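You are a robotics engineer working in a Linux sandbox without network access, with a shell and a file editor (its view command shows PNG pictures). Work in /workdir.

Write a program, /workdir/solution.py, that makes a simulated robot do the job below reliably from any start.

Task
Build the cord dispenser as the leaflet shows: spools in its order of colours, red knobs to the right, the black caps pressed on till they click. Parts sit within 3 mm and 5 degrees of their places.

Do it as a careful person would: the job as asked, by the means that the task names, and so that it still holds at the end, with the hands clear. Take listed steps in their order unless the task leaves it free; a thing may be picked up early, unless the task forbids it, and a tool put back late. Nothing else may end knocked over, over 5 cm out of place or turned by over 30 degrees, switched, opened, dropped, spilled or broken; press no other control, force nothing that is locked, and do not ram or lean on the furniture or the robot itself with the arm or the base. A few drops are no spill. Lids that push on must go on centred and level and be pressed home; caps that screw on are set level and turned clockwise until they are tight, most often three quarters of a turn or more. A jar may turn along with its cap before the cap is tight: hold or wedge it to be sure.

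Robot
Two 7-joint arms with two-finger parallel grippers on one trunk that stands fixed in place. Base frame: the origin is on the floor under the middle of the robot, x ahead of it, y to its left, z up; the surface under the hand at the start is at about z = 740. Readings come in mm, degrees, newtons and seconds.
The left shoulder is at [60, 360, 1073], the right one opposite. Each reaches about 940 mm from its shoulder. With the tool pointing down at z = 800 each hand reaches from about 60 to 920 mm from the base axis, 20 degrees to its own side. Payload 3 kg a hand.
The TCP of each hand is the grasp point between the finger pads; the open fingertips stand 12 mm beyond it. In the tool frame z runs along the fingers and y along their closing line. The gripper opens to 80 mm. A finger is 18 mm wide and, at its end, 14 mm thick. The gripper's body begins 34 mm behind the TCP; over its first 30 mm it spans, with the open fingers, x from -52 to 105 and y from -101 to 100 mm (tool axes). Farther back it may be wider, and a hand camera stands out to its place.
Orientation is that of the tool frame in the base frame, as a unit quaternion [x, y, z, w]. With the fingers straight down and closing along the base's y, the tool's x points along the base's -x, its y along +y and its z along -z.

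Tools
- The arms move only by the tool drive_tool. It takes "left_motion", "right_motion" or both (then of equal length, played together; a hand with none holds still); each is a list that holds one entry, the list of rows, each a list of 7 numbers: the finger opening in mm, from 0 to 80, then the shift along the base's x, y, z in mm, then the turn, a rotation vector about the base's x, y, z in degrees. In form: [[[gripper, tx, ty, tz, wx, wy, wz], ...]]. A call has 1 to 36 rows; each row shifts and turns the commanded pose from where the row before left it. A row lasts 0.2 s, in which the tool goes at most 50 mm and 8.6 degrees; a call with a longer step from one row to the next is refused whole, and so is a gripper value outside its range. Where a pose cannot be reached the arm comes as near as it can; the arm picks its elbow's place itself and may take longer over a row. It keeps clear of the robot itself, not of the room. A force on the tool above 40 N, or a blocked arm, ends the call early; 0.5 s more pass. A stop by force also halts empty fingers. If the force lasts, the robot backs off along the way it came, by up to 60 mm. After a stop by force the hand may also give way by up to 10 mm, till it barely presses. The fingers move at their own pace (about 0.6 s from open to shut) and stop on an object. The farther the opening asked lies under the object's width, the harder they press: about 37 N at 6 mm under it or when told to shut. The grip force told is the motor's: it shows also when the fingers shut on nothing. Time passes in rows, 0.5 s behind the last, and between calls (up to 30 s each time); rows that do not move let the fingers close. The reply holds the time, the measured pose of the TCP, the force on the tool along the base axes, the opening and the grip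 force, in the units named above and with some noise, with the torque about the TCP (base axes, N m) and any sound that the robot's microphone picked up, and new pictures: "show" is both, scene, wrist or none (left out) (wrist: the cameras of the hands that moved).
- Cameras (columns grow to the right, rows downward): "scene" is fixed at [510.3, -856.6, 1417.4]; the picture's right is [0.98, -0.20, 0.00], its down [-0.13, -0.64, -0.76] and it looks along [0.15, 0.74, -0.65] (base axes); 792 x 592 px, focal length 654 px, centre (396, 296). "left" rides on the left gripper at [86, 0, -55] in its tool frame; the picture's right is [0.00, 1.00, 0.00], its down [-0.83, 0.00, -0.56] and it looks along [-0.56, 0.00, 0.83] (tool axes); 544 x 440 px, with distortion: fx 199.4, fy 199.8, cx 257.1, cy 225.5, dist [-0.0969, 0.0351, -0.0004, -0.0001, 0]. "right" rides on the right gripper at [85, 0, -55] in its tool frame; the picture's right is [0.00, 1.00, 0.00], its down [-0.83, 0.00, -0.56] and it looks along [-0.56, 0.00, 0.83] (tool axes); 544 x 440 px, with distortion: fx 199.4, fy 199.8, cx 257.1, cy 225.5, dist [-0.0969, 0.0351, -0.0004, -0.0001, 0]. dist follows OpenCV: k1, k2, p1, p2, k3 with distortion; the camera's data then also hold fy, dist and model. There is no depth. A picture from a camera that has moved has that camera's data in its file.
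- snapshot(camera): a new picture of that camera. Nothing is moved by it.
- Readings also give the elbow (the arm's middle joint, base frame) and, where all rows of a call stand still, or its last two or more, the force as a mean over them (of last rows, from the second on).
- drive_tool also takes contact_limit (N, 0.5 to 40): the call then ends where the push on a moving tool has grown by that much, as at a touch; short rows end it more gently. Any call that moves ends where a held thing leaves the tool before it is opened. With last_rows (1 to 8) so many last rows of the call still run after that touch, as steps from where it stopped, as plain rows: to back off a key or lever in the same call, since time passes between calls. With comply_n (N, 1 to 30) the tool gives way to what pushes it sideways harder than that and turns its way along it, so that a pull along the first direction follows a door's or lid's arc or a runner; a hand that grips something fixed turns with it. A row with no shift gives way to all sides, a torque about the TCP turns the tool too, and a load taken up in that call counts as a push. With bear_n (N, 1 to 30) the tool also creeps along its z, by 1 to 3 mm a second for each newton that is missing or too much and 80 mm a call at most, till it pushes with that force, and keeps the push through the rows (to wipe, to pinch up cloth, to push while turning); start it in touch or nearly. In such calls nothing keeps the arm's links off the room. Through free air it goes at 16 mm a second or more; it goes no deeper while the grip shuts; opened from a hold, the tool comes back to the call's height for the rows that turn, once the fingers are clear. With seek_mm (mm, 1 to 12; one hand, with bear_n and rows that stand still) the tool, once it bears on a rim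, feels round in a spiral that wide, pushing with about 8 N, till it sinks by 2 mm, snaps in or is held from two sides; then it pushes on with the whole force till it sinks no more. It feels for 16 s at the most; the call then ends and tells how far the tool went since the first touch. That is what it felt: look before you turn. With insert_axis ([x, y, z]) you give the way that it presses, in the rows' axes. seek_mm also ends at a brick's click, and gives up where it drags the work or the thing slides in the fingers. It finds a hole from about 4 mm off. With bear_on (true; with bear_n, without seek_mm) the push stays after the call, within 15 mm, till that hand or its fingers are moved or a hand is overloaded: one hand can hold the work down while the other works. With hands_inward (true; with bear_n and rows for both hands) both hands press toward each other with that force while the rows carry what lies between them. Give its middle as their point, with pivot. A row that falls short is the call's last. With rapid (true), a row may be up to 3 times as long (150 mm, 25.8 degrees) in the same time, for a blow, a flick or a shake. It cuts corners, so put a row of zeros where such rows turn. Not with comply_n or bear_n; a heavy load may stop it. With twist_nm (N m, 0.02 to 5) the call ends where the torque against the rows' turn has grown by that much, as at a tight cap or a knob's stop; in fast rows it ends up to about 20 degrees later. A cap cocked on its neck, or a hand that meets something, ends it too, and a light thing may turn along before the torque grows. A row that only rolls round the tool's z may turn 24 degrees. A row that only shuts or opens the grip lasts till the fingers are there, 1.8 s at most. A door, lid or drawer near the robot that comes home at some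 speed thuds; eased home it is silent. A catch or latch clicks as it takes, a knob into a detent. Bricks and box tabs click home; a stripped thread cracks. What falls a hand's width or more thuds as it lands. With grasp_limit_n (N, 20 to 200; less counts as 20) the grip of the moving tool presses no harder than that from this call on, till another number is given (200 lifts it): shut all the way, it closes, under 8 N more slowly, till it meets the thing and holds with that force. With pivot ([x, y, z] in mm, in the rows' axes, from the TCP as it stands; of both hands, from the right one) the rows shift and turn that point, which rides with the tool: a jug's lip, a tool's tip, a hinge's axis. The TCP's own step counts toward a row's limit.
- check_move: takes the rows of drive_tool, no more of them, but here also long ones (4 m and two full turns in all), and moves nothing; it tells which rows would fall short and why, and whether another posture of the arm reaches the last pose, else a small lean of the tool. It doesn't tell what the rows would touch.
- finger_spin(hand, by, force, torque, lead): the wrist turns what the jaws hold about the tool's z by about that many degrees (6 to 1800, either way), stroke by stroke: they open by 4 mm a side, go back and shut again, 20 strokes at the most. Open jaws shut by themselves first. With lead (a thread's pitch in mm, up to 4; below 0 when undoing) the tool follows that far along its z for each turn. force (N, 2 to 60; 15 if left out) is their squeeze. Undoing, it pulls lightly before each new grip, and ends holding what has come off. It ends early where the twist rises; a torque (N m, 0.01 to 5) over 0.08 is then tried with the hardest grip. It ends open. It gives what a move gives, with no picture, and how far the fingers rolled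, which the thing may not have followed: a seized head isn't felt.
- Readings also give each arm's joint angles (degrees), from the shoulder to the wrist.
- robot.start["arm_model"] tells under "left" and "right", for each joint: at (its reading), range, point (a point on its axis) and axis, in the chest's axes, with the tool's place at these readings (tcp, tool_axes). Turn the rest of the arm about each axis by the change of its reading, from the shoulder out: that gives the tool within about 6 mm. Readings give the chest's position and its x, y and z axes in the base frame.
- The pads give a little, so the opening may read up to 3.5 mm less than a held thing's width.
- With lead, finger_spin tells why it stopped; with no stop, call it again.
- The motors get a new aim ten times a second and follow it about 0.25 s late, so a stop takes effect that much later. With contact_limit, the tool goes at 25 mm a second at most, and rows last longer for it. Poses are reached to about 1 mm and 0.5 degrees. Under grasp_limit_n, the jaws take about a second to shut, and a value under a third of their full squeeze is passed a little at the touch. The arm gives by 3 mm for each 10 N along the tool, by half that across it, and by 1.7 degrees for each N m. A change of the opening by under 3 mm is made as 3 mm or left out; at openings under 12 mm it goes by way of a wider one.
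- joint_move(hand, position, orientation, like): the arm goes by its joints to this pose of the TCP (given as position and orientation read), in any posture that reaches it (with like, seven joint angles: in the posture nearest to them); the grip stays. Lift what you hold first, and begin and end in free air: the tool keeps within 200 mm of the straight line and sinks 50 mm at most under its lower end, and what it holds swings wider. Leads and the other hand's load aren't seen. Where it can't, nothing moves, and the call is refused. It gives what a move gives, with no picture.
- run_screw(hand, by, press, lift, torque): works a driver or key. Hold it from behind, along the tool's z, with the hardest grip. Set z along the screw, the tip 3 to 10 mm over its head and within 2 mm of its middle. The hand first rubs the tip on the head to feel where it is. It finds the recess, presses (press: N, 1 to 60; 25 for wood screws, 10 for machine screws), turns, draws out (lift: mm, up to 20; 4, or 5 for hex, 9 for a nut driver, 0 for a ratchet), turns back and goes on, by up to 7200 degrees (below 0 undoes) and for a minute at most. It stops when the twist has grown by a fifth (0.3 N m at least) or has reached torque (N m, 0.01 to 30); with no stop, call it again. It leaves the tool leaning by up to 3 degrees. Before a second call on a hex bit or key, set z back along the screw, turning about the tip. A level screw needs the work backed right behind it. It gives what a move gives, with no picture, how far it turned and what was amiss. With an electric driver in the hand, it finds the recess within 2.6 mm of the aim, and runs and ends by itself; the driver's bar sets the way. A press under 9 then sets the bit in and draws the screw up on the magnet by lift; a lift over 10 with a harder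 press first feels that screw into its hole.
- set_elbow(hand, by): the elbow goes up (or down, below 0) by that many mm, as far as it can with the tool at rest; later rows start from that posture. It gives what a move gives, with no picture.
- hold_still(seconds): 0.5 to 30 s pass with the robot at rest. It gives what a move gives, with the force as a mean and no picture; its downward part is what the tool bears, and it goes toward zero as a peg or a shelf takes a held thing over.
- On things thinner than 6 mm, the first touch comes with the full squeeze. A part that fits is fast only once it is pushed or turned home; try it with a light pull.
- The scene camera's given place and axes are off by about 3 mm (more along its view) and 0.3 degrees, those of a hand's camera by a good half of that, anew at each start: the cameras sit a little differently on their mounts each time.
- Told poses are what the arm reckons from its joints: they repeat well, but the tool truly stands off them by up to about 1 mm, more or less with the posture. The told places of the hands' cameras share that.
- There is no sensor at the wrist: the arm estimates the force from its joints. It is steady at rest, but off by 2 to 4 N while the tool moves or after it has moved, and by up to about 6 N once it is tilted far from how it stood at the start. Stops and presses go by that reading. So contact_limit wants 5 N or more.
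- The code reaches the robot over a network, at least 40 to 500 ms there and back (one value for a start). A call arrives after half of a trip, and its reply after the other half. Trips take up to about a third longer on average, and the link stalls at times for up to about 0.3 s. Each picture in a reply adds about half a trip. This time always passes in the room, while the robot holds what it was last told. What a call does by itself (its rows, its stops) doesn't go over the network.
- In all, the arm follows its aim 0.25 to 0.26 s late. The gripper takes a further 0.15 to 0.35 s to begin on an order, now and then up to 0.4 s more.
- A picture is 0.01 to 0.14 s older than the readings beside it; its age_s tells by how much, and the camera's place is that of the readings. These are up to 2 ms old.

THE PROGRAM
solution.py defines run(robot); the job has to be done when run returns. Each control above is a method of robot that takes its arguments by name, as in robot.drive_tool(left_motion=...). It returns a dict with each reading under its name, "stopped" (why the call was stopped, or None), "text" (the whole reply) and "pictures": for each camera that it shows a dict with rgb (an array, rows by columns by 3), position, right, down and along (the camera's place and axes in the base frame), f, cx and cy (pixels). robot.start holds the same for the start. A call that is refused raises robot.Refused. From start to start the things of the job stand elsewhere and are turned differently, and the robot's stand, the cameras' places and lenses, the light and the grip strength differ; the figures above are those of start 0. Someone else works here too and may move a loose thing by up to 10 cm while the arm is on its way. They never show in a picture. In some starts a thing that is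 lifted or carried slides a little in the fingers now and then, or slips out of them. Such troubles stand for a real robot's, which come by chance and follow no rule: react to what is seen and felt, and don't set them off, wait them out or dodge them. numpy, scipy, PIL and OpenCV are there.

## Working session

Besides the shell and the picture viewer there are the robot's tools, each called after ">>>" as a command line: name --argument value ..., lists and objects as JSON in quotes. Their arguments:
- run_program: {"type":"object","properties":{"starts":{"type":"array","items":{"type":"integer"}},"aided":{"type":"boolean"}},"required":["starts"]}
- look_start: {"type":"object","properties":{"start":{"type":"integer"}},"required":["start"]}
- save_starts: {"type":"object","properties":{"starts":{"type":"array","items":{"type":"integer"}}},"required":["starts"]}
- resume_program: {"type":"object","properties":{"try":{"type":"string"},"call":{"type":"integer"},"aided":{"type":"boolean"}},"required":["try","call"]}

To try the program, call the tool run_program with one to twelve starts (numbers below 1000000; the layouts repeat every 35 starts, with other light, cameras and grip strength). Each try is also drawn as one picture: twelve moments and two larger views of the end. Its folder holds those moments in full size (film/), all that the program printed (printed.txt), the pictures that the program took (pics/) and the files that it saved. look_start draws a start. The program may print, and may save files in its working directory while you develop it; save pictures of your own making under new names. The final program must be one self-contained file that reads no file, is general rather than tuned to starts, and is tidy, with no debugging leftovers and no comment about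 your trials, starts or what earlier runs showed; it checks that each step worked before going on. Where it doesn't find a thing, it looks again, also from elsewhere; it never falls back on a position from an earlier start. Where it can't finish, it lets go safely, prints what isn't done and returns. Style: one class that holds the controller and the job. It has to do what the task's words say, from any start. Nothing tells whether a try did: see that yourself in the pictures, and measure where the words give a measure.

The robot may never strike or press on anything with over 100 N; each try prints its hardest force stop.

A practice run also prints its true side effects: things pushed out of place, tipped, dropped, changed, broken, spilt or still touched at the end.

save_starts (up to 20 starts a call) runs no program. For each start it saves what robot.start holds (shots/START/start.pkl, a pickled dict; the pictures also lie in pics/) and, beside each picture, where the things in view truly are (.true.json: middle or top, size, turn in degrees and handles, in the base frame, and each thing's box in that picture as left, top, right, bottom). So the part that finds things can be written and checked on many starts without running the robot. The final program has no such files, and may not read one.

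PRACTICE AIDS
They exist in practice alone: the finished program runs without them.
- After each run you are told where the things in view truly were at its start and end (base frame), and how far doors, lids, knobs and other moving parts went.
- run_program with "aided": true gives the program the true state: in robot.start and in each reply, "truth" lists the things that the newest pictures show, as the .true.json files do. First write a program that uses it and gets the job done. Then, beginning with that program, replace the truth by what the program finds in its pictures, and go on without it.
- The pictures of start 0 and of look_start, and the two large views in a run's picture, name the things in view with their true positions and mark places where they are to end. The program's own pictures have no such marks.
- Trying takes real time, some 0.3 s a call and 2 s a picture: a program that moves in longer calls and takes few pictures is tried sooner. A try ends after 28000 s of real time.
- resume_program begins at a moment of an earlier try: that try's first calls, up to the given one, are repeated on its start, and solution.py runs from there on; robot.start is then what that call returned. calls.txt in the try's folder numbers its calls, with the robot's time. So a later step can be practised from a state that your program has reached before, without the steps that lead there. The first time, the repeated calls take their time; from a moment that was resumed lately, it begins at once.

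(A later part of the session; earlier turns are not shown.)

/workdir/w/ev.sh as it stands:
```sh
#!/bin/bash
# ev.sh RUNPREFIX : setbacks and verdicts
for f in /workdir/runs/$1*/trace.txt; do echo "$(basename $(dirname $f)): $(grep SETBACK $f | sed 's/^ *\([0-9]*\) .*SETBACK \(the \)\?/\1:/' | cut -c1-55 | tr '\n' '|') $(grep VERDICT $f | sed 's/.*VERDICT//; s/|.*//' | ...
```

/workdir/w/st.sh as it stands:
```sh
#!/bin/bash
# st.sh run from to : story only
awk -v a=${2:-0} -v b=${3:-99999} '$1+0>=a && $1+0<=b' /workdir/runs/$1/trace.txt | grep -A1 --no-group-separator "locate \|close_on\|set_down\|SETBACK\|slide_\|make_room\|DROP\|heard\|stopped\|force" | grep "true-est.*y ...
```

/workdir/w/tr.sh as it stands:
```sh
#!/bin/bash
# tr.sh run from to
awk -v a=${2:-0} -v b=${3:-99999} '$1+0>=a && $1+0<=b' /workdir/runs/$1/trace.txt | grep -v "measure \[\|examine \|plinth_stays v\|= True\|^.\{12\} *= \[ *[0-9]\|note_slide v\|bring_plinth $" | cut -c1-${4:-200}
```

>>> run_program --starts '[36,38,40,42,44,46,48,49]' --aided true

```text
start 36: the program ran to its end; ended at 714 s after 288 calls; force stops 0; side effects: none; picture: runs/044_start36/film.png
truly, at the start (base frame, mm): dispenser plinth middle [747.0, -83.0, 757.0], turned -109.0 degrees; dispenser cheek middle [784.0, -321.0, 781.0], turned -91.0 degrees; dispenser cheek middle [782.0, -400.0, 781.0], turned -91.0 degrees; cherry cord spool middle [767.0, 130.0, 765.0], turned 0.0 degrees; tangerine cord spool middle [705.0, 210.0, 765.0], turned 0.0 degrees; canary cord spool middle [829.0, 130.0, 765.0], turned 0.0 degrees; fern cord spool middle [705.0, 130.0, 765.0], turned 0.0 degrees; cobalt cord spool middle [829.0, 210.0, 765.0], turned 0.0 degrees; iris cord spool middle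 [767.0, 210.0, 765.0], turned 0.0 degrees; spool rod middle [632.0, -358.0, 767.0], turned 179.0 degrees; spool rod middle [687.0, -359.0, 767.0], turned 179.0 degrees; rod cap middle [644.0, 210.0, 761.0], turned 180.0 degrees; rod cap middle [644.0, 130.0, 761.0], turned 180.0 degrees; spool board middle [740.0, 170.0, 749.0], turned -90.0 degrees; rod board middle [728.0, -359.0, 753.0], turned -91.0 degrees; spool pack middle [622.0, 425.0, 759.0], turned -95.0 degrees
truly, at the end (base frame, mm): dispenser plinth middle [677.0, -34.0, 757.0], turned -91.0 degrees; dispenser cheek middle [675.0, -108.0, 782.0], turned -91.0 degrees; dispenser cheek middle [678.0, 41.0, 782.0], turned -91.0 degrees; cherry cord spool middle [651.0, 13.0, 782.0], turned -2.0 degrees; tangerine cord spool middle [650.0, -34.0, 782.0], turned -1.0 degrees; canary cord spool middle [648.0, -79.0, 782.0], turned -3.0 degrees; fern cord spool middle [707.0, 11.0, 782.0], turned -1.0 degrees; cobalt cord spool middle [706.0, -36.0, 782.0], turned -1.0 degrees; iris cord spool middle [705.0, -81.0, 782.0], turned -1.0 degrees; spool rod middle [649.0, -37.0, 782.0], turned 179.0 degrees; spool rod middle [705.0, -38.0, 782.0], turned 179.0 degrees; rod cap middle [707.0, 55.0, 782.0], turned -1.0 degrees; rod cap middle [651.0, 56.0, 782.0], turned -1.0 degrees; spool pack middle [622.0, 425.0, 759.0], turned -95.0 degrees; calculator middle [350.0, -580.0, 810.0], turned 174.0 degrees; spool pack middle [622.0, 519.0, 759.0], turned -86.0 degrees
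The cord dispenser is built.
worst 1.8 far 0  0

start 38: the program ran to its end; ended at 1065 s after 388 calls; force stops 0; side effects: none; picture: runs/044_start38/film.png
truly, at the start (base frame, mm): dispenser plinth middle [731.0, -216.0, 757.0], turned -86.0 degrees; dispenser cheek middle [797.0, -486.0, 781.0], turned -100.0 degrees; dispenser cheek middle [783.0, -565.0, 781.0], turned -100.0 degrees; cherry cord spool middle [767.0, -20.0, 765.0], turned 0.0 degrees; tangerine cord spool middle [705.0, 60.0, 765.0], turned 0.0 degrees; canary cord spool middle [829.0, -20.0, 765.0], turned 0.0 degrees; fern cord spool middle [705.0, -20.0, 765.0], turned 0.0 degrees; cobalt cord spool middle [829.0, 60.0, 765.0], turned 0.0 degrees; iris cord spool middle [767.0, 60.0, 765.0], turned 0.0 degrees; spool rod middle [642.0, -500.0, 767.0], turned 170.0 degrees; spool rod middle [696.0, -509.0, 767.0], turned 170.0 degrees; rod cap middle [644.0, 60.0, 761.0], turned 180.0 degrees; rod cap middle [644.0, -20.0, 761.0], turned 180.0 degrees; spool pack middle [622.0, 275.0, 759.0], turned -95.0 degrees; spool pack middle [710.0, 275.0, 759.0], turned -84.0 degrees; spool board middle [740.0, 20.0, 749.0], turned -90.0 degrees
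truly, at the end (base frame, mm): dispenser plinth middle [617.0, -158.0, 757.0], turned -90.0 degrees; dispenser cheek middle [618.0, -232.0, 782.0], turned -90.0 degrees; dispenser cheek middle [617.0, -83.0, 782.0], turned -90.0 degrees; cherry cord spool middle [589.0, -112.0, 783.0], turned 0.0 degrees; tangerine cord spool middle [589.0, -159.0, 783.0], turned 180.0 degrees; canary cord spool middle [590.0, -204.0, 782.0], turned 0.0 degrees; fern cord spool middle [646.0, -113.0, 782.0], turned 0.0 degrees; cobalt cord spool middle [645.0, -159.0, 783.0], turned 0.0 degrees; iris cord spool middle [646.0, -204.0, 783.0], turned 0.0 degrees; spool rod middle [589.0, -162.0, 782.0], turned -180.0 degrees; spool rod middle [645.0, -161.0, 782.0], turned -180.0 degrees; rod cap middle [645.0, -68.0, 782.0], turned -180.0 degrees; rod cap middle [589.0, -69.0, 782.0], turned 0.0 degrees; spool pack middle [622.0, 369.0, 759.0], turned -86.0 degrees; spool pack middle [622.0, 275.0, 759.0], turned -95.0 degrees; spool pack middle [710.0, 369.0, 759.0], turned -92.0 degrees
The cord dispenser is built.
worst 1.5 far 0  2

start 40: the program ran to its end; ended at 1616 s after 563 calls; force stops 0; side effects: none; picture: runs/044_start40/film.png
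truly, at the start (base frame, mm): dispenser plinth middle [713.0, -107.0, 757.0], turned -86.0 degrees; dispenser cheek middle [797.0, -319.0, 781.0], turned -93.0 degrees; dispenser cheek middle [792.0, -399.0, 781.0], turned -93.0 degrees; cherry cord spool middle [767.0, 130.0, 765.0], turned 0.0 degrees; tangerine cord spool middle [705.0, 210.0, 765.0], turned 0.0 degrees; canary cord spool middle [829.0, 130.0, 765.0], turned 0.0 degrees; fern cord spool middle [705.0, 130.0, 765.0], turned 0.0 degrees; cobalt cord spool middle [829.0, 210.0, 765.0], turned 0.0 degrees; iris cord spool middle [767.0, 210.0, 765.0], turned 0.0 degrees; spool rod middle [644.0, -351.0, 767.0], turned 177.0 degrees; spool rod middle [699.0, -355.0, 767.0], turned 177.0 degrees; rod cap middle [644.0, 210.0, 761.0], turned 180.0 degrees; rod cap middle [644.0, 130.0, 761.0], turned 180.0 degrees; rod board middle [740.0, -356.0, 753.0], turned -93.0 degrees; spool pack middle [622.0, 425.0, 759.0], turned -95.0 degrees; spool board middle [740.0, 170.0, 749.0], turned -90.0 degrees
truly, at the end (base frame, mm): dispenser plinth middle [669.0, -33.0, 757.0], turned -90.0 degrees; dispenser cheek middle [670.0, -107.0, 782.0], turned -89.0 degrees; dispenser cheek middle [669.0, 42.0, 782.0], turned 90.0 degrees; cherry cord spool middle [641.0, 12.0, 783.0], turned 1.0 degrees; tangerine cord spool middle [642.0, -34.0, 782.0], turned 0.0 degrees; canary cord spool middle [642.0, -79.0, 783.0], turned 0.0 degrees; fern cord spool middle [697.0, 12.0, 783.0], turned 0.0 degrees; cobalt cord spool middle [697.0, -33.0, 782.0], turned 0.0 degrees; iris cord spool middle [698.0, -79.0, 782.0], turned -1.0 degrees; spool rod middle [642.0, -46.0, 782.0], turned -179.0 degrees; spool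 rod middle [644.0, -351.0, 767.0], turned 177.0 degrees; rod cap middle [645.0, 210.0, 761.0], turned 180.0 degrees; rod cap middle [645.0, 130.0, 761.0], turned 180.0 degrees; spool board middle [740.0, 170.0, 749.0], turned -90.0 degrees; calculator middle [350.0, -580.0, 810.0], turned 174.0 degrees; rubber stamp middle [380.0, -700.0, 839.0], turned -172.0 degrees
CRASH ir/dev/harness.py", line 112, in g
    if len(s.events)>s.patience: raise Abort('too many setbacks')
                                 ^^^^^^^^^^^^^^^^^^^^^^^^^^^^^^^^
harness.Abort: too many setbacks

worst 92.6 far 3 spool rod [9.2 1.  0.2] 1 9

start 42: the program ran to its end; ended at 844 s after 314 calls; force stops 1, the hardest at 42 N; side effects: none; picture: runs/044_start42/film.png
truly, at the start (base frame, mm): dispenser plinth middle [775.0, -63.0, 757.0], turned -96.0 degrees; dispenser cheek middle [848.0, -322.0, 781.0], turned -93.0 degrees; dispenser cheek middle [844.0, -402.0, 781.0], turned -93.0 degrees; cherry cord spool middle [817.0, 130.0, 765.0], turned 0.0 degrees; tangerine cord spool middle [755.0, 210.0, 765.0], turned 0.0 degrees; canary cord spool middle [879.0, 130.0, 765.0], turned 0.0 degrees; fern cord spool middle [755.0, 130.0, 765.0], turned 0.0 degrees; cobalt cord spool middle [879.0, 210.0, 765.0], turned 0.0 degrees; iris cord spool middle [817.0, 210.0, 765.0], turned 0.0 degrees; spool rod middle [695.0, -356.0, 767.0], turned 177.0 degrees; spool rod middle [750.0, -358.0, 767.0], turned 177.0 degrees; rod cap middle [694.0, 210.0, 761.0], turned 180.0 degrees; rod cap middle [694.0, 130.0, 761.0], turned 180.0 degrees; spool board middle [790.0, 170.0, 749.0], turned -90.0 degrees; spool pack middle [672.0, 425.0, 759.0], turned -95.0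 degrees; spool pack middle [760.0, 425.0, 759.0], turned -84.0 degrees
truly, at the end (base frame, mm): dispenser plinth middle [686.0, -22.0, 757.0], turned -91.0 degrees; dispenser cheek middle [685.0, -97.0, 782.0], turned -91.0 degrees; dispenser cheek middle [687.0, 52.0, 782.0], turned -91.0 degrees; cherry cord spool middle [659.0, 24.0, 783.0], turned 0.0 degrees; tangerine cord spool middle [658.0, -22.0, 782.0], turned -1.0 degrees; canary cord spool middle [658.0, -68.0, 782.0], turned -1.0 degrees; fern cord spool middle [715.0, 23.0, 782.0], turned -1.0 degrees; cobalt cord spool middle [714.0, -23.0, 783.0], turned -1.0 degrees; iris cord spool middle [714.0, -69.0, 782.0], turned -1.0 degrees; spool rod middle [658.0, -26.0, 782.0], turned 179.0 degrees; spool rod middle [714.0, -27.0, 782.0], turned 179.0 degrees; rod cap middle [715.0, 66.0, 782.0], turned -1.0 degrees; rod cap middle [659.0, 67.0, 782.0], turned -1.0 degrees; calculator middle [400.0, -580.0, 810.0], turned 174.0 degrees; rubber stamp middle [430.0, -700.0, 839.0], turned -172.0 degrees; spool pack middle [672.0, 425.0, 759.0], turned -95.0 degrees
The cord dispenser is built.
worst 1.6 far 0  0

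start 44: the program ran to its end; ended at 826 s after 314 calls; force stops 0; side effects: none; picture: runs/044_start44/film.png
truly, at the start (base frame, mm): dispenser plinth middle [756.0, -63.0, 757.0], turned -98.0 degrees; dispenser cheek middle [834.0, -324.0, 781.0], turned -87.0 degrees; dispenser cheek middle [837.0, -404.0, 781.0], turned -87.0 degrees; cherry cord spool middle [817.0, 130.0, 765.0], turned 0.0 degrees; tangerine cord spool middle [755.0, 210.0, 765.0], turned 0.0 degrees; canary cord spool middle [879.0, 130.0, 765.0], turned 0.0 degrees; fern cord spool middle [755.0, 130.0, 765.0], turned 0.0 degrees; cobalt cord spool middle [879.0, 210.0, 765.0], turned 0.0 degrees; iris cord spool middle [817.0, 210.0, 765.0], turned 0.0 degrees; spool rod middle [685.0, -372.0, 767.0], turned -177.0 degrees; spool rod middle [740.0, -370.0, 767.0], turned -177.0 degrees; rod cap middle [694.0, 210.0, 761.0], turned 180.0 degrees; rod cap middle [694.0, 130.0, 761.0], turned 180.0 degrees; spool pack middle [672.0, 425.0, 759.0], turned -95.0 degrees; spool board middle [790.0, 170.0, 749.0], turned -90.0 degrees; rod board middle [781.0, -367.0, 753.0], turned -87.0 degrees
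truly, at the end (base frame, mm): dispenser plinth middle [688.0, -19.0, 757.0], turned -91.0 degrees; dispenser cheek middle [686.0, -93.0, 782.0], turned -91.0 degrees; dispenser cheek middle [688.0, 55.0, 782.0], turned -91.0 degrees; cherry cord spool middle [660.0, 27.0, 783.0], turned -1.0 degrees; tangerine cord spool middle [660.0, -20.0, 782.0], turned -1.0 degrees; canary cord spool middle [660.0, -65.0, 782.0], turned -1.0 degrees; fern cord spool middle [716.0, 27.0, 783.0], turned -1.0 degrees; cobalt cord spool middle [715.0, -19.0, 783.0], turned -1.0 degrees; iris cord spool middle [715.0, -66.0, 782.0], turned -1.0 degrees; spool rod middle [659.0, -23.0, 782.0], turned 179.0 degrees; spool rod middle [715.0, -23.0, 782.0], turned 179.0 degrees; rod cap middle [716.0, 70.0, 782.0], turned -1.0 degrees; rod cap middle [660.0, 70.0, 782.0], turned -1.0 degrees; calculator middle [400.0, -580.0, 810.0], turned 174.0 degrees; rubber stamp middle [430.0, -700.0, 839.0], turned -172.0 degrees; spool pack middle [672.0, 425.0, 759.0], turned -95.0 degrees
The cord dispenser is built.
worst 1.7 far 0  0

start 46: the program ran to its end; ended at 798 s after 306 calls; force stops 1, the hardest at 40 N; side effects: none; picture: runs/044_start46/film.png
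truly, at the start (base frame, mm): dispenser plinth middle [761.0, -147.0, 757.0], turned -112.0 degrees; dispenser cheek middle [837.0, -378.0, 781.0], turned -92.0 degrees; dispenser cheek middle [834.0, -458.0, 781.0], turned -92.0 degrees; cherry cord spool middle [817.0, 80.0, 765.0], turned 0.0 degrees; tangerine cord spool middle [755.0, 160.0, 765.0], turned 0.0 degrees; canary cord spool middle [879.0, 80.0, 765.0], turned 0.0 degrees; fern cord spool middle [755.0, 80.0, 765.0], turned 0.0 degrees; cobalt cord spool middle [879.0, 160.0, 765.0], turned 0.0 degrees; iris cord spool middle [817.0, 160.0, 765.0], turned 0.0 degrees; spool rod middle [685.0, -412.0, 767.0], turned 178.0 degrees; spool rod middle [740.0, -414.0, 767.0], turned 178.0 degrees; rod cap middle [694.0, 160.0, 761.0], turned 180.0 degrees; rod cap middle [694.0, 80.0, 761.0], turned 180.0 degrees; spool board middle [790.0, 120.0, 749.0], turned -90.0 degrees; spool pack middle [672.0, 375.0, 759.0], turned -95.0 degrees; calculator middle [400.0, -630.0, 810.0], turned 174.0 degrees
truly, at the end (base frame, mm): dispenser plinth middle [664.0, -67.0, 757.0], turned -90.0 degrees; dispenser cheek middle [663.0, -141.0, 782.0], turned -90.0 degrees; dispenser cheek middle [664.0, 8.0, 782.0], turned -90.0 degrees; cherry cord spool middle [635.0, -21.0, 783.0], turned 0.0 degrees; tangerine cord spool middle [635.0, -67.0, 782.0], turned 180.0 degrees; canary cord spool middle [635.0, -112.0, 783.0], turned 0.0 degrees; fern cord spool middle [691.0, -21.0, 783.0], turned 0.0 degrees; cobalt cord spool middle [692.0, -67.0, 783.0], turned 0.0 degrees; iris cord spool middle [692.0, -113.0, 782.0], turned 0.0 degrees; spool rod middle [636.0, -70.0, 782.0], turned 180.0 degrees; spool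 rod middle [692.0, -71.0, 782.0], turned 180.0 degrees; rod cap middle [692.0, 22.0, 782.0], turned 180.0 degrees; rod cap middle [636.0, 23.0, 782.0], turned 0.0 degrees; calculator middle [400.0, -630.0, 810.0], turned 174.0 degrees; spool pack middle [672.0, 469.0, 759.0], turned -86.0 degrees; spool pack middle [672.0, 375.0, 759.0], turned -95.0 degrees
The cord dispenser is built.
worst 1.5 far 0  0

start 48: the program ran to its end; ended at 772 s after 291 calls; force stops 0; side effects: none; picture: runs/044_start48/film.png
truly, at the start (base frame, mm): dispenser plinth middle [735.0, -149.0, 757.0], turned -85.0 degrees; dispenser cheek middle [770.0, -357.0, 781.0], turned -81.0 degrees; dispenser cheek middle [783.0, -436.0, 781.0], turned -81.0 degrees; cherry cord spool middle [767.0, 80.0, 765.0], turned 0.0 degrees; tangerine cord spool middle [705.0, 160.0, 765.0], turned 0.0 degrees; canary cord spool middle [829.0, 80.0, 765.0], turned 0.0 degrees; fern cord spool middle [705.0, 80.0, 765.0], turned 0.0 degrees; cobalt cord spool middle [829.0, 160.0, 765.0], turned 0.0 degrees; iris cord spool middle [767.0, 160.0, 765.0], turned 0.0 degrees; spool rod middle [628.0, -421.0, 767.0], turned -171.0 degrees; spool rod middle [682.0, -413.0, 767.0], turned -171.0 degrees; rod cap middle [644.0, 160.0, 761.0], turned 180.0 degrees; rod cap middle [644.0, 80.0, 761.0], turned 180.0 degrees; spool board middle [740.0, 120.0, 749.0], turned -90.0 degrees; spool pack middle [622.0, 375.0, 759.0], turned -95.0 degrees; spool pack middle [710.0, 375.0, 759.0], turned -84.0 degrees
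truly, at the end (base frame, mm): dispenser plinth middle [650.0, -74.0, 757.0], turned -91.0 degrees; dispenser cheek middle [650.0, -149.0, 782.0], turned -90.0 degrees; dispenser cheek middle [651.0, 0.0, 782.0], turned -91.0 degrees; cherry cord spool middle [623.0, -28.0, 782.0], turned -1.0 degrees; tangerine cord spool middle [622.0, -75.0, 782.0], turned 179.0 degrees; canary cord spool middle [622.0, -120.0, 783.0], turned 179.0 degrees; fern cord spool middle [679.0, -28.0, 782.0], turned -1.0 degrees; cobalt cord spool middle [679.0, -75.0, 783.0], turned 0.0 degrees; iris cord spool middle [678.0, -121.0, 782.0], turned -1.0 degrees; spool rod middle [622.0, -78.0, 782.0], turned 179.0 degrees; spool rod middle [678.0, -78.0, 782.0], turned 179.0 degrees; rod cap middle [623.0, 15.0, 782.0], turned 179.0 degrees; rod cap middle [679.0, 15.0, 782.0], turned 179.0 degrees; spool pack middle [622.0, 469.0, 759.0], turned -86.0 degrees; spool pack middle [622.0, 375.0, 759.0], turned -95.0 degrees; calculator middle [350.0, -630.0, 810.0], turned 174.0 degrees
The cord dispenser is built.
worst 2.0 far 0  0

start 49: the program ran to its end; ended at 766 s after 288 calls; force stops 0; side effects: none; picture: runs/044_start49/film.png
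truly, at the start (base frame, mm): dispenser plinth middle [749.0, -143.0, 757.0], turned -84.0 degrees; dispenser cheek middle [782.0, -355.0, 781.0], turned -85.0 degrees; dispenser cheek middle [789.0, -435.0, 781.0], turned -85.0 degrees; cherry cord spool middle [767.0, 80.0, 765.0], turned 0.0 degrees; tangerine cord spool middle [705.0, 160.0, 765.0], turned 0.0 degrees; canary cord spool middle [829.0, 80.0, 765.0], turned 0.0 degrees; fern cord spool middle [705.0, 80.0, 765.0], turned 0.0 degrees; cobalt cord spool middle [829.0, 160.0, 765.0], turned 0.0 degrees; iris cord spool middle [767.0, 160.0, 765.0], turned 0.0 degrees; spool rod middle [636.0, -410.0, 767.0], turned -175.0 degrees; spool rod middle [691.0, -405.0, 767.0], turned -175.0 degrees; rod cap middle [644.0, 160.0, 761.0], turned 180.0 degrees; rod cap middle [644.0, 80.0, 761.0], turned 180.0 degrees; rod board middle [731.0, -400.0, 753.0], turned -85.0 degrees; spool board middle [740.0, 120.0, 749.0], turned -90.0 degrees; spool pack middle [622.0, 375.0, 759.0], turned -95.0 degrees
truly, at the end (base frame, mm): dispenser plinth middle [650.0, -72.0, 757.0], turned -91.0 degrees; dispenser cheek middle [649.0, -147.0, 782.0], turned -91.0 degrees; dispenser cheek middle [651.0, 2.0, 782.0], turned -91.0 degrees; cherry cord spool middle [624.0, -27.0, 782.0], turned -1.0 degrees; tangerine cord spool middle [622.0, -72.0, 783.0], turned 179.0 degrees; canary cord spool middle [622.0, -118.0, 783.0], turned 179.0 degrees; fern cord spool middle [680.0, -27.0, 782.0], turned -1.0 degrees; cobalt cord spool middle [679.0, -73.0, 783.0], turned -1.0 degrees; iris cord spool middle [678.0, -119.0, 782.0], turned -1.0 degrees; spool rod middle [622.0, -75.0, 782.0], turned 179.0 degrees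; spool rod middle [678.0, -76.0, 782.0], turned 179.0 degrees; rod cap middle [680.0, 17.0, 782.0], turned 179.0 degrees; rod cap middle [624.0, 18.0, 782.0], turned 179.0 degrees; spool pack middle [622.0, 469.0, 759.0], turned -86.0 degrees; spool pack middle [622.0, 375.0, 759.0], turned -95.0 degrees; calculator middle [350.0, -630.0, 810.0], turned 174.0 degrees
The cord dispenser is built.
worst 1.7 far 0  0
```

```bash
cd /workdir; bash w/ev.sh 044; bash w/st.sh 044_start40 0 600 150 | tail -62
```

```text
044_start36:   worst 1.8 far 0  
044_start38: 244:rod does not go through|332:fingers did not get hold of the second cap|  worst 1.5 far 0  
044_start40: 38:left cheek slipped out of the fingers|94:right hand does not reach its place|371:rod does not go through|427:red spool is not to be found|454:red spool is not to be found|481:red spool is not to be found|507:red spool is not to be found|533:red spool is not to be found|560:red spool is not to be found|  worst 92.6 far 3 spool rod [9.2 1.  0.2] 1 
044_start42:   worst 1.6 far 0  
044_start44:   worst 1.7 far 0  
044_start46:   worst 1.5 far 0  
044_start48:   worst 2.0 far 0  
044_start49:   worst 1.7 far 0  
32 close_on left cheek plan(right [0 0 11 0 8 0.] at [792 -397.3 792.5 -2.4 8 0 ] cost 6)
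38 right [699.3 -101.7 880.8 -1.2 7.6 -0 ] F [2.0, 0.7, -0.2] w 0.0 stopped in row 17 (right hand): the held thing left the tool; the comm 
38 SETBACK the left cheek slipped out of the fingers
46 make_room left cheek
46 slide_clear left cheek
48 right [708.4 -190.6 761.3 88.8 0.2 0 ] F [0.3, 0.4, 1.8] w 0.0 stopped in row 7 (right hand): the force on the tool changed by as muc 
52 make_room left cheek
52 slide_clear left cheek
54 right [784.6 -192.3 761.1 178.9 -0.2 -0 ] F [1.1, -0.5, 1.5] w 0.0 stopped in row 7 (right hand): the force on the tool changed by as muc 
58 make_room left cheek
58 slide_clear left cheek
60 right [812.3 -197.5 761.2 178.6 -0 0.2] F [0.0, 0.8, 1.5] w 0.0 stopped in row 7 (right hand): the force on the tool changed by as muc 
64 make_room left cheek
64 slide_clear left cheek
66 right [784.3 -196.1 761.4 179 -0.1 -0.1] F [0.8, 0.0, 1.6] w 0.0 stopped in row 7 (right hand): the force on the tool changed by as muc 
70 close_on left cheek plan(right [-32 10.9 0 20 0 -90 ] at [783.4 -196.3 755.4 -1.5 20 0 ] cost 13)
74 set_down [713.5 -519.8 790 -0.5 90 0 ]
85 close_on left cheek plan(right [0 0 15 0 20 0.] at [699.5 -519.9 790 -179.5 -70 -0 ] cost 44)
94 SETBACK the right hand does not reach its place
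94 set_down [714.5 -519.8 790 0.5 90 0 ]
103 right [699.9 -520.4 807.4 -179.5 -70.5 0.2] F [0.3, 1.0, 0.8] w 8.9 stopped in row 3 (right hand): the force on the tool changed by as muc 
127 make_room left cheek
127 slide_clear left cheek
129 right [779 -575.9 764.2 159.3 -34.9 0 ] F [1.0, 0.4, 0.5] w 0.0 stopped in row 7 (right hand): the force on the tool changed by as muc 
133 close_on left cheek plan(right [-32 10.9 0 20 0 -90 ] at [878.4 -491.9 755.4 -20.4 20 -0 ] cost 12)
137 set_down [813.5 -520.7 790 -0.5 90 0 ]
155 close_on left cheek plan(right [0 0 15 0 20 0.] at [798.8 -519.4 790 -179.5 -70 -0 ] cost 44)
180 close_on green spool plan(left [0 0 7.5 0 0 0 ] at [704.9 130.9 772.8 -89.6 0 0 ] cost 1)
198 close_on purple spool plan(left [0 0 7.5 0 0 0 ] at [766.6 210.6 772.8 -90.2 0 0 ] cost 1)
213 close_on blue spool plan(left [0 0 7.5 0 0 0 ] at [828.5 210.5 772.8 -90 0 0 ] cost 1)
236 close_on red spool plan(left [0 0 7.5 0 0 0 ] at [766.7 130.6 772.8 -89.6 0 0 ] cost 1)
250 close_on yellow spool plan(left [0 0 7.5 0 0 0 ] at [827.9 130.7 772.8 -89.9 0 6 ] cost 7)
267 close_on orange spool plan(left [0 0 7.5 0 0 0 ] at [704.9 210.6 772.8 -89.9 0 0 ] cost 1)
286 close_on first rod plan(right [-7 0 3 180 -50 0.] at [639.2 -442.4 769.6 -93 -50 0 ] cost 29)
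311 close_on second rod plan(right [0 0 5 180 -10 0.] at [697.6 -533.6 755.9 -90.4 -15.9 -0 ] cost 52)
317 set_down [639.6 -435.4 766.6 87 0 0 ]
324 close_on second rod plan(right [-7 0 3 180 -50 0.] at [638.7 -441.7 769.6 -93.4 -50 0 ] cost 29)
341 right [688.4 -314.8 785.4 -90.6 -49.9 0.2] F [1.4, -1.1, 2.3] w 18.8 stopped in row 15 (right hand): the force on the tool changed by as mu 
343 right [686.5 -313 788 -90.1 -49.9 0.2] F [1.6, -0.2, 1.5] w 18.8 stopped in row 5 (right hand): the force on the tool changed by as muc 
345 right [686.7 -312.3 782.5 -90.1 -49.9 0.2] F [0.8, -1.5, 2.4] w 18.8 stopped in row 5 (right hand): the force on the tool changed by as muc 
347 right [689.7 -311.2 784.9 -90.1 -49.9 0.2] F [1.3, -1.2, 1.7] w 18.8 stopped in row 4 (right hand): the force on the tool changed by as muc 
350 right [684.6 -305.6 784.8 -90.2 -49.9 0.4] F [1.2, -1.4, 2.8] w 18.8 stopped in row 4 (right hand): the force on the tool changed by as muc 
352 right [683.4 -305.3 782.5 -90.2 -50.9 0.6] F [1.0, -1.1, 2.0] w 18.8 stopped in row 4 (right hand): the force on the tool changed by as muc 
354 right [684.4 -304.2 787.7 -90.5 -49.3 -0.1] F [1.0, -1.2, 2.0] w 18.8 stopped in row 4 (right hand): the force on the tool changed by as muc 
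356 right [686.9 -303.1 784.9 -89.4 -49.8 0.4] F [2.0, -0.3, 2.8] w 18.8 stopped in row 5 (right hand): the force on the tool changed by as muc 
358 right [681.8 -301.6 784.9 -90.9 -50.2 0.7] F [1.2, -0.9, 1.9] w 18.8 stopped in row 5 (right hand): the force on the tool changed by as muc 
360 right [686.3 -300.7 782.6 -89.6 -50.8 0.3] F [0.3, -1.1, 1.4] w 18.8 stopped in row 4 (right hand): the force on the tool changed by as muc 
362 right [682.6 -299.2 786.9 -90.9 -49.4 0.2] F [0.8, -0.8, 2.9] w 18.8 stopped in row 4 (right hand): the force on the tool changed by as muc 
364 right [682 -298.3 782.2 -91.4 -50.7 0.2] F [0.8, -1.2, 1.7] w 18.8 stopped in row 5 (right hand): the force on the tool changed by as muc 
366 right [687.2 -297 787.5 -89.1 -49.1 0.8] F [1.6, -1.2, 2.1] w 18.8 stopped in row 5 (right hand): the force on the tool changed by as muc 
368 right [683.9 -296.8 781.6 -90.5 -52.1 0.4] F [1.3, -0.9, 5.2] w 18.8 stopped in row 4 (right hand): the force on the tool changed by as muc 
370 right [684.7 -295.6 788.8 -90.3 -48 0.3] F [1.3, -1.3, 1.3] w 18.8 stopped in row 5 (right hand): the force on the tool changed by as muc 
371 SETBACK the rod does not go through
371 set_down [639.1 -434.7 766.6 86.6 0 0 ]
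388 close_on blue spool plan(left [0 0 7.5 0 0 0 ] at [698.2 -32.6 790.4 -88.6 0 0 ] cost 0)
398 left [698 -33.4 816.9 -89.9 0.1 0.1] F [1.2, 1.0, 0.4] w 28.1 stopped in row 7 (left hand): the force on the tool changed by as much 
427 SETBACK the red spool is not to be found
454 SETBACK the red spool is not to be found
481 SETBACK the red spool is not to be found
507 SETBACK the red spool is not to be found
533 SETBACK the red spool is not to be found
560 SETBACK the red spool is not to be found
```

```bash
cd /workdir; bash w/tr.sh 044_start40 284 345 250 | grep -v "OFF\|see_plinth [lr]\|fetch"; bash w/tr.sh 044_start40 371 430 250 | grep -v "OFF\|see_plinth [lr]\|fetch"
```

```text
 284  829.5   = [v111 v112] plinth [661.5 -55.3 767.9 -90.4] true-est [ 0.5 -0.7 -0.6] red [-44.3 -28.   14.5   0. ] orange [  1.5 -28.   14.5   0. ] yellow [ 46.7 -28.   14.5   0. ] green [-44.2  28.   14.5   0. ] blue [ 1.8 28.  14.5  0. ] purple [
 284  829.5  locate first rod
 286  837.6   =  [ 639.6 -435.4  766.6   87.     0.     0. ] true-est [-0.4  0.   0.4] yaw 177.0 tilt 90
 286  837.6   close_on first rod plan(right [ -7.   0.   3. 180. -50.   0.] at [ 639.2 -442.4  769.6  -93.   -50.     0. ] cost 29)
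 292  852.6    =  w 18.8
 293  853.7   = right
 294  856.3  back_plinth first rod
 295  860.1   put_finger left [-78.30 -28.00 31.90]
 301  868.8   measure_slide v116  -> [[  -2.6    0.    -7.2 -179.6  -50.2    0. ] 0.53]
 301  868.8   =  held-gripped [ 0.  0.  0.  0. -0.  0.] true-est [-0.8 -0.5  0.7] yaw 179.0 tilt 90
 302  872.1  thread first rod 295.80
 305  885.3   let_go [ 632.9 -143.9  781.8   89.6    0.     0. ] [ 88.8 -28.   13.9 180.    0.    0. ]
 306  888.1  centre_rod first rod 3.00
 309  901.3    = [v117 v118] plinth [661.4 -55.3 768.  -90.6] true-est [ 0.6 -0.7 -0.4] red [-44.4 -28.   14.5   0. ] orange [  1.6 -28.   14.5   0. ] yellow [ 46.5 -28.   14.5   0. ] green [-43.9  28.   14.5   0. ] blue [ 1.8 28.  14.5  0. ] purple 
 309  901.3 set_rod second rod
 309  901.3  locate second rod
 311  910.6   =  [ 697.6 -533.1  750.9   89.6    5.9    0. ] true-est [-0.2  1.1  2.3] yaw -165.0 tilt 83
 311  910.6   close_on second rod plan(right [  0.   0.   5. 180. -10.   0.] at [ 697.6 -533.6  755.9  -90.4  -15.9   -0. ] cost 52)
 316  923.8    =  w 18.5
 317  925.0   set_down [ 639.6 -435.4  766.6   87.     0.     0. ]
 318  928.4     measure_slide v121  -> [[   1.1   -0.1   -5.5 -179.6   -9.8    0. ] 0.35]
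 318  928.4     =  held-gripped [ 0.  0.  0.  0.  0. -0.] true-est [-0.8  0.6  2.4] yaw -179.0 tilt 89
 321  933.4    let_go [ 639.6 -435.4  766.6   87.     0.     0. ]
 322  936.4   locate second rod
 324  943.4    =  [ 639.1 -434.7  766.6   86.6    0.     0. ] true-est [-1.1  0.   0.4] yaw 177.0 tilt 90
 324  943.4   close_on second rod plan(right [ -7.   0.   3. 180. -50.   0.] at [ 638.7 -441.7  769.6  -93.4  -50.     0. ] cost 29)
 328  956.0    =  w 18.8
 329  957.2   = right
 330  959.8  back_plinth second rod
 331  963.6   put_finger left [-78.30 28.00 31.90]
 336  970.7   measure_slide v125  -> [[  -2.1    0.1   -7.2 -180.5  -50.     0. ] 0.76]
 336  970.7   =  held-gripped [-0.  -0.1 -0.  -0.3 -0.   0.4] true-est [-0.8 -0.3  0. ] yaw 179.0 tilt 90
 340  977.1  thread second rod 295.80
 341  980.7     right [ 688.4 -314.8  785.4  -90.6  -49.9    0.2] F [1.4, -1.1, 2.3] w 18.8 stopped in row 15 (right hand): the force on the tool changed by as mu 
 343  983.6     right [ 686.5 -313.   788.   -90.1  -49.9    0.2] F [1.6, -0.2, 1.5] w 18.8 stopped in row 5 (right hand): the force on the tool changed by as muc 
 345  986.8     right [ 686.7 -312.3  782.5  -90.1  -49.9    0.2] F [0.8, -1.5, 2.4] w 18.8 stopped in row 5 (right hand): the force on the tool changed by as muc 
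 371 1029.3   SETBACK the rod does not go through
 371 1029.3 recover 
 371 1029.3  set_down [ 639.1 -434.7  766.6   86.6    0.     0. ]
 372 1032.3    measure_slide v126  -> [[  -2.    -0.2   -7.1 -179.1  -52.6    0. ] 0.92]
 372 1032.3    =  held-gripped [-0.1  0.2 -0.   0.6 -2.5 -0.7] true-est [-2.3 -0.7  0.5] yaw 173.0 tilt 92
 374 1036.2   let_go [ 639.1 -434.7  766.6   86.6    0.     0. ]
 377 1042.9 set_rod second rod
 379 1048.2   = [v127 v128] plinth [669.4 -49.6 768.3 -89.6] true-est [-0.4 16.6 -0.4] red [-62.1 -28.   14.5   0. ] orange [  1.6 -28.   14.5   0. ] yellow [ 46.5 -28.   14.5   0. ] green [-47.4  28.   14.5   0. ] blue [ 5.5 28.  14.5  0. ] purple [
 379 1048.2  set_spool blue spool
 379 1048.2    locate blue spool
 381 1055.7     survey 0
 384 1067.8      = [v131 v132 v133]
 388 1084.2     =  [698.2 -32.6 782.9  91.4   0.    0. ] true-est [-0.4  1.2  0.1] yaw 0.0 tilt 90
 388 1084.2    close_on blue spool plan(left [0.  0.  7.5 0.  0.  0. ] at [698.2 -32.6 790.4 -88.6   0.    0. ] cost 0)
 391 1091.2     =  w 28.1
 392 1092.4    = left
 394 1098.4    = [v137 v138] plinth [669.2 -32.8 768.2 -89.7] true-est [-0.2 -0.2 -0.3] red [-62.1 -28.   14.5   0. ] orange [  1.1 -28.   14.5   0. ] yellow [ 46.5 -28.   14.5   0. ] green [-45.   28.   14.5   0. ] purple [46.2 28.  14.5  0. ]
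 395 1103.6    =  held-gripped [0. 0. 0. 0. 0. 0.] true-est [ 0.3 -0.1  1.1] yaw 5.0 tilt 91
 398 1108.5     left [698.  -33.4 816.9 -89.9   0.1   0.1] F [1.2, 1.0, 0.4] w 28.1 stopped in row 7 (left hand): the force on the tool changed by as much 
 402 1115.0   let_go [697.2 -33.2 782.7 -89.7   0.    0. ] [ 0.6 28.  14.5  0.   0.   0. ]
 405 1123.0    = [v140 v141] plinth [669.  -33.3 768.4 -90. ] true-est [0.  0.3 0. ] red [-62.1 -28.   14.5   0. ] orange [  1.  -28.   14.5   0. ] yellow [ 45.1 -28.   14.5   0. ] green [-45.3  28.   14.5   0. ] blue [-0.3 28.  14.5  0. ] purple [45
 405 1123.0  set_spool red spool
 405 1123.0    locate red spool
 406 1127.6     survey 0
 409 1135.1      = [v143 v144 v145]
 413 1150.7     survey 1
 417 1162.6      = [v149 v150 v151]
 421 1177.2     survey 2
 424 1184.5      = [v155 v156 v157]
 427 1196.9     SETBACK the red spool is not to be found
 427 1196.9 recover 
 429 1199.3 set_rod second rod
```

```bash
cd /workdir; bash w/tr.sh 044_start38 196 262 200 | grep -v "OFF\|see_plinth [lr]\|fetch"; bash w/tr.sh 044_start38 322 345 200 | grep -v "see_plinth [lr]\|fetch"
```

```text
 198  583.2   let_go [ 585.2 -260.   781.9   89.1    0.     0. ] [ 88.8 -28.   13.9 180.    0.    0. ]
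 199  586.4  centre_rod first rod 3.00
 202  600.8    = [v67 v68] plinth [ 615.3 -171.3  768.1  -90.7] true-est [-0.3  0.3 -0.3] red [-44.9 -28.   14.5   0. ] orange [  1.7 -28.   14.5   0. ] yellow [ 46.5 -28.   14.5   0. ] green [-44.5  
 202  600.8 set_rod second rod
 202  600.8  locate second rod
 204  610.2   =  [ 680.9 -592.7  766.6   80.1    0.     0. ] true-est [ 0.1 -0.4  0.4] yaw 170.0 tilt 90
 204  610.2   close_on second rod plan(right [ -7.   0.   3. 180. -50.   0.] at [ 679.7 -599.6  769.6  -99.9  -50.     0. ] cost 29)
 208  623.8    =  w 18.6
 209  625.2   = right
 210  628.2  back_plinth second rod
 211  632.5   put_finger left [-78.30 28.00 31.90]
 217  642.4   measure_slide v72  -> [[  -1.9    0.1   -7.4 -180.1  -50.1    0. ] 0.79]
 217  642.4   =  held-gripped [-0.  -0.1 -0.  -0.1 -0.   0.1] true-est [0.1 0.1 0.1] yaw 179.0 tilt 90
 222  651.4  thread second rod 295.80
 223  654.4     right [ 640.  -445.3  785.5  -90.9  -50.     0.5] F [0.6, -2.4, 0.4] w 18.6 stopped in row 11 (right hand): the force on the tool changed by as mu 
 225  657.9     right [ 639.2 -443.8  787.5  -90.7  -49.9   -0.1] F [1.9, -2.8, 0.6] w 18.6 stopped in row 5 (right hand): the force on the tool changed by as muc 
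 227  661.4     right [ 640.3 -442.9  783.1  -90.6  -50.4    0.1] F [-0.6, -3.8, 0.6] w 18.6 stopped in row 4 (right hand): the force on the tool changed by as muc 
 229  665.1     right [ 642.2 -441.7  785.   -90.8  -49.9    0.1] F [1.3, -2.4, 1.3] w 18.6 stopped in row 5 (right hand): the force on the tool changed by as muc 
 231  668.7     right [ 636.7 -440.7  784.8  -90.2  -50.     0.1] F [1.9, -2.4, 0.6] w 18.6 stopped in row 5 (right hand): the force on the tool changed by as muc 
 233  672.3     right [ 643.1 -439.5  787.9  -90.8  -50.     0.2] F [0.8, -2.4, 1.0] w 18.6 stopped in row 5 (right hand): the force on the tool changed by as muc 
 235  676.1     right [ 636.9 -438.7  782.7  -90.8  -50.    -0.1] F [-0.1, -3.8, 1.7] w 18.6 stopped in row 5 (right hand): the force on the tool changed by as muc 
 237  679.7     right [ 637.3 -438.1  788.2  -91.   -50.1    0.4] F [0.1, -1.8, 1.6] w 18.6 stopped in row 5 (right hand): the force on the tool changed by as muc 
 239  683.5     right [ 642.8 -436.9  782.1  -90.3  -50.5   -0. ] F [0.5, -3.0, 1.3] w 18.6 stopped in row 5 (right hand): the force on the tool changed by as muc 
 241  687.5     right [ 640.  -434.9  790.6  -90.9  -49.4   -0.2] F [0.2, -1.6, 1.0] w 18.6 stopped in row 5 (right hand): the force on the tool changed by as muc 
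 243  691.2     right [ 639.5 -435.   779.1  -90.3  -50.4    0.2] F [1.7, -3.3, 1.1] w 18.6 stopped in row 3 (right hand): the force on the tool changed by as muc 
 244  693.8   SETBACK the rod does not go through
 244  693.8 recover 
 244  693.8  set_down [ 680.9 -592.7  766.6   80.1    0.     0. ]
 245  697.5    measure_slide v73  -> [[  -1.2    0.1   -7.5 -179.4  -56.9    0. ] 0.92]
 245  697.5    =  held-gripped [-0.4 -0.1 -0.6  0.4 -6.8 -0.5] true-est [-0.  -0.1  0.4] yaw 136.0 tilt 96
 249  704.8   let_go [ 680.9 -592.7  766.6   80.1    0.     0. ]
 252  712.3 set_rod second rod
 254  718.2   = [v74 v75] plinth [ 617.4 -157.9  768.2  -90.1] true-est [ 0.6 -0.1  0.1] red [-45.2 -28.   14.5   0. ] orange [  1.2 -28.   14.5   0. ] yellow [ 46.  -28.   14.5   0. ] green [-45.5  2
 257  735.0   = [v76 v77] plinth [ 617.7 -157.8  768.2  -90.2] true-est [ 0.3 -0.2  0.2] red [-44.5 -28.   14.5   0. ] orange [  1.9 -28.   14.5   0. ] yellow [ 46.4 -28.   14.5   0. ] green [-44.3  2
 257  735.0  locate second rod
 259  744.3   =  [ 681.2 -592.8  766.6   79.6    0.     0. ] true-est [0.1 0.5 0.4] yaw 170.0 tilt 90
 259  744.3   close_on second rod plan(right [ -7.   0.   3. 180. -50.   0.] at [ 679.9 -599.7  769.6 -100.4  -50.     0. ] cost 29)
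 323  911.4     facing_bore left [646.1  57.3 757.4  78.4  90.    0. ]
 324  913.9    =  [646.1  57.3 757.4 258.4 -90.   -0. ] true-est [-3.6  0.6 -1.8] yaw 1.0 tilt 90
 324  913.9   close_on second cap plan(left [-7.1  0.   7.1  0.  45.   0. ] at [645.9  50.3 764.5 -91.6 -45.   -0. ] cost 33)
 328  925.7      OFF left aim [645.9  51.  762.5 -91.7 -45.    0.1] by [ 0.1 -1.2  3.4  0.1 -0.3  0.1] j [ 41.  63.  -5.  67. -31.  81. -40.] 
 329  927.1      OFF left aim [645.8  51.3 761.5 -91.8 -44.8  -0. ] by [ 0.6 -1.4  4.2  0.3 -0.1 -0. ] j [ 41.  63.  -5.  67. -31.  81. -40.] 
 330  928.5      OFF left aim [645.5  51.6 760.7 -91.9 -44.9   0. ] by [ 0.5 -1.7  5.  -0.1 -0.   0. ] j [ 41.  63.  -5.  68. -31.  80. -40.] 
 332  934.4    SETBACK the fingers did not get hold of the second cap
 332  934.4 recover 
 334  937.6 set_cap second cap second rod
 335  941.4     OFF left aim [ 606.1 -132.9  878.3  -65.1    0.     0. ] by [-0.9  1.4 -4.7 -0.  -0.3  0.3] j [ 37.  46.   7.  79.  -7.  55. -19.] 
 336  944.7   = [v95 v96] plinth [ 617.5 -157.8  767.7  -90.1] true-est [ 0.5 -0.2  0.1] red [-45.2 -28.   14.5   0. ] orange [  1.4 -28.   14.5   0. ] yellow [ 46.  -28.   14.5   0. ] green [-45.4  2
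 336  944.7   locate second cap
 338  952.9     facing_bore left [645.2  59.8 761.1  91.7   0.    0. ]
 339  955.5    =  [645.2  59.8 761.1 271.7   0.    0. ] true-est [-0.2 -0.1 -0.1] yaw -180.0 tilt 90
 339  955.5   close_on second cap plan(left [-1.   0.   8.3  0.   0.   0. ] at [645.1  60.8 769.4 -88.3   0.    0. ] cost 1)
 342  962.4    =  w 18.9
 343  963.8   = left
 344  966.6   =  held-gripped [0. 0. 0. 0. 0. 0.] true-est [ 0.6 -0.2  0.2] yaw 178.0 tilt 90
 344  966.6  put_finger right [99.8 28.  13.9]
```

```bash
cd /workdir; cat w/hist.py; python3 w/hist.py 044_start38 200 256 plinth; python3 w/hist.py 044_start40 308 380 plinth; bash w/tr.sh 044_start38 209 223 200 | grep OFF;  bash w/tr.sh 044_start40 329 341 200 | grep OFF; ls runs/044_start38; sed -n 209,224p runs/044_start38/calls.txt | cut -c1-200
```

```text
import sys,pickle,numpy as np
d=pickle.load(open(f'/workdir/runs/{sys.argv[1]}/data.pkl','rb'))
lo,hi=(int(sys.argv[2]),int(sys.argv[3])) if len(sys.argv)>3 else (0,1e9)
seen={}
for i,e in enumerate(d):
    for t in e['read'].get('truth') or []:
        c=np.array(t['centre']); L=seen.setdefault(t['name'],[])
        if not any(np.abs(c-o).max()<1.5 for o in L):
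            if L and lo<=e['call']<=hi and (len(sys.argv)<5 or any(k in t['name'] for k in sys.argv[4:])): print(f"v{i} call {e['call']} {t['name']} {c} yaw {t['yaw']} tilt {t['tilt']}")
            L.append(c)
v73 call 245 dispenser plinth [ 618. -158.  757.] yaw -90.0 tilt 0
v126 call 372 dispenser plinth [669. -33. 757.] yaw -90.0 tilt 0
calls.txt
data.pkl
film
film.png
pics
printed.txt
solution.py
states.pkl
trace.txt
209 625.2 s drive_tool
210 628.2 s drive_tool
211 632.5 s drive_tool
212 634.1 s drive_tool
213 635.9 s drive_tool
214 637.3 s drive_tool
215 638.8 s drive_tool
216 640.4 s drive_tool
217 642.4 s drive_tool
218 645.6 s drive_tool
219 647.1 s drive_tool
220 648.5 s drive_tool
221 649.9 s drive_tool
222 651.4 s drive_tool
223 654.4 s drive_tool
224 656.0 s drive_tool
```

```bash
cd /workdir; cat > solution.py <<'E'
import sys
sys.path.insert(0,'/workdir/dev')
from harness import *
def run(robot):
    r=robot.start
    print(r['right_position'],r['right_orientation'],r['left_position'],r['right_joint angles'])
    for cam in ('right','left'):
        q=robot.snapshot(camera=cam)
        print([(t['name'],t['centre'],t['yaw'],t['tilt']) for t in q['truth'] if t['name'] in('spool rod','dispenser plinth','dispenser cheek')])
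        cv2.imwrite(f'/workdir/w/{"a" if cam=="right" else "b"}.png',np.asarray(q['pictures'][cam]['rgb'])[...,::-1])
E
```

```text
(no output)
```

>>> resume_program --try "044_start38" --call 222 --aided true

```text
start 38: the program ran to its end; ended at 652 s after 2 calls; force stops 0; side effects: cd rod2 is still touched; cd cheek2 is still touched; picture: runs/045_start38/film.png
truly, at the start (base frame, mm): dispenser plinth middle [731.0, -216.0, 757.0], turned -86.0 degrees; dispenser cheek middle [797.0, -486.0, 781.0], turned -100.0 degrees; dispenser cheek middle [783.0, -565.0, 781.0], turned -100.0 degrees; cherry cord spool middle [767.0, -20.0, 765.0], turned 0.0 degrees; tangerine cord spool middle [705.0, 60.0, 765.0], turned 0.0 degrees; canary cord spool middle [829.0, -20.0, 765.0], turned 0.0 degrees; fern cord spool middle [705.0, -20.0, 765.0], turned 0.0 degrees; cobalt cord spool middle [829.0, 60.0, 765.0], turned 0.0 degrees; iris cord spool middle [767.0, 60.0, 765.0], turned 0.0 degrees; spool rod middle [642.0, -500.0, 767.0], turned 170.0 degrees; spool rod middle [696.0, -509.0, 767.0], turned 170.0 degrees; rod cap middle [644.0, 60.0, 761.0], turned 180.0 degrees; rod cap middle [644.0, -20.0, 761.0], turned 180.0 degrees; spool pack middle [622.0, 275.0, 759.0], turned -95.0 degrees; spool pack middle [710.0, 275.0, 759.0], turned -84.0 degrees; spool board middle [740.0, 20.0, 749.0], turned -90.0 degrees
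truly, at the end (base frame, mm): dispenser plinth middle [615.0, -171.0, 757.0], turned -91.0 degrees; dispenser cheek middle [614.0, -246.0, 782.0], turned -91.0 degrees; dispenser cheek middle [616.0, -97.0, 783.0], turned -91.0 degrees; cherry cord spool middle [587.0, -125.0, 783.0], turned -1.0 degrees; tangerine cord spool middle [587.0, -172.0, 782.0], turned 179.0 degrees; canary cord spool middle [587.0, -217.0, 782.0], turned -1.0 degrees; fern cord spool middle [644.0, -126.0, 782.0], turned -1.0 degrees; cobalt cord spool middle [643.0, -173.0, 783.0], turned -1.0 degrees; iris cord spool middle [643.0, -218.0, 783.0], turned -1.0 degrees; spool rod middle [587.0, -175.0, 782.0], turned 179.0 degrees; spool rod middle [640.0, -382.0, 775.0], turned 156.0 degrees; rod cap middle [647.0, 59.0, 761.0], turned 171.0 degrees; rod cap middle [647.0, -20.0, 761.0], turned 179.0 degrees; rod board middle [736.0, -515.0, 753.0], turned -100.0 degrees; spool board middle [742.0, 19.0, 749.0], turned -90.0 degrees; leaflet middle [1000.0, -287.0, 873.0], turned -92.0 degrees
[639.0, -473.8, 784.9] [0.642, 0.638, 0.304, -0.297] [644.3, -83.6, 804.2] [-18.5, 45.5, -5.5, 98.7, 52.8, 71.9, 33.0]
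[('dispenser plinth', [615.0, -171.0, 757.0], -91.0, 0), ('dispenser cheek', [614.0, -246.0, 782.0], -91.0, 0), ('dispenser cheek', [616.0, -97.0, 783.0], -91.0, 0), ('spool rod', [587.0, -175.0, 782.0], 179.0, 90), ('spool rod', [641.0, -383.0, 775.0], 156.0, 94)]
[('dispenser plinth', [615.0, -171.0, 757.0], -91.0, 0), ('dispenser cheek', [614.0, -246.0, 782.0], -91.0, 0), ('dispenser cheek', [616.0, -97.0, 783.0], -91.0, 0), ('spool rod', [587.0, -175.0, 782.0], 179.0, 90), ('spool rod', [640.0, -382.0, 775.0], 156.0, 94)]
```

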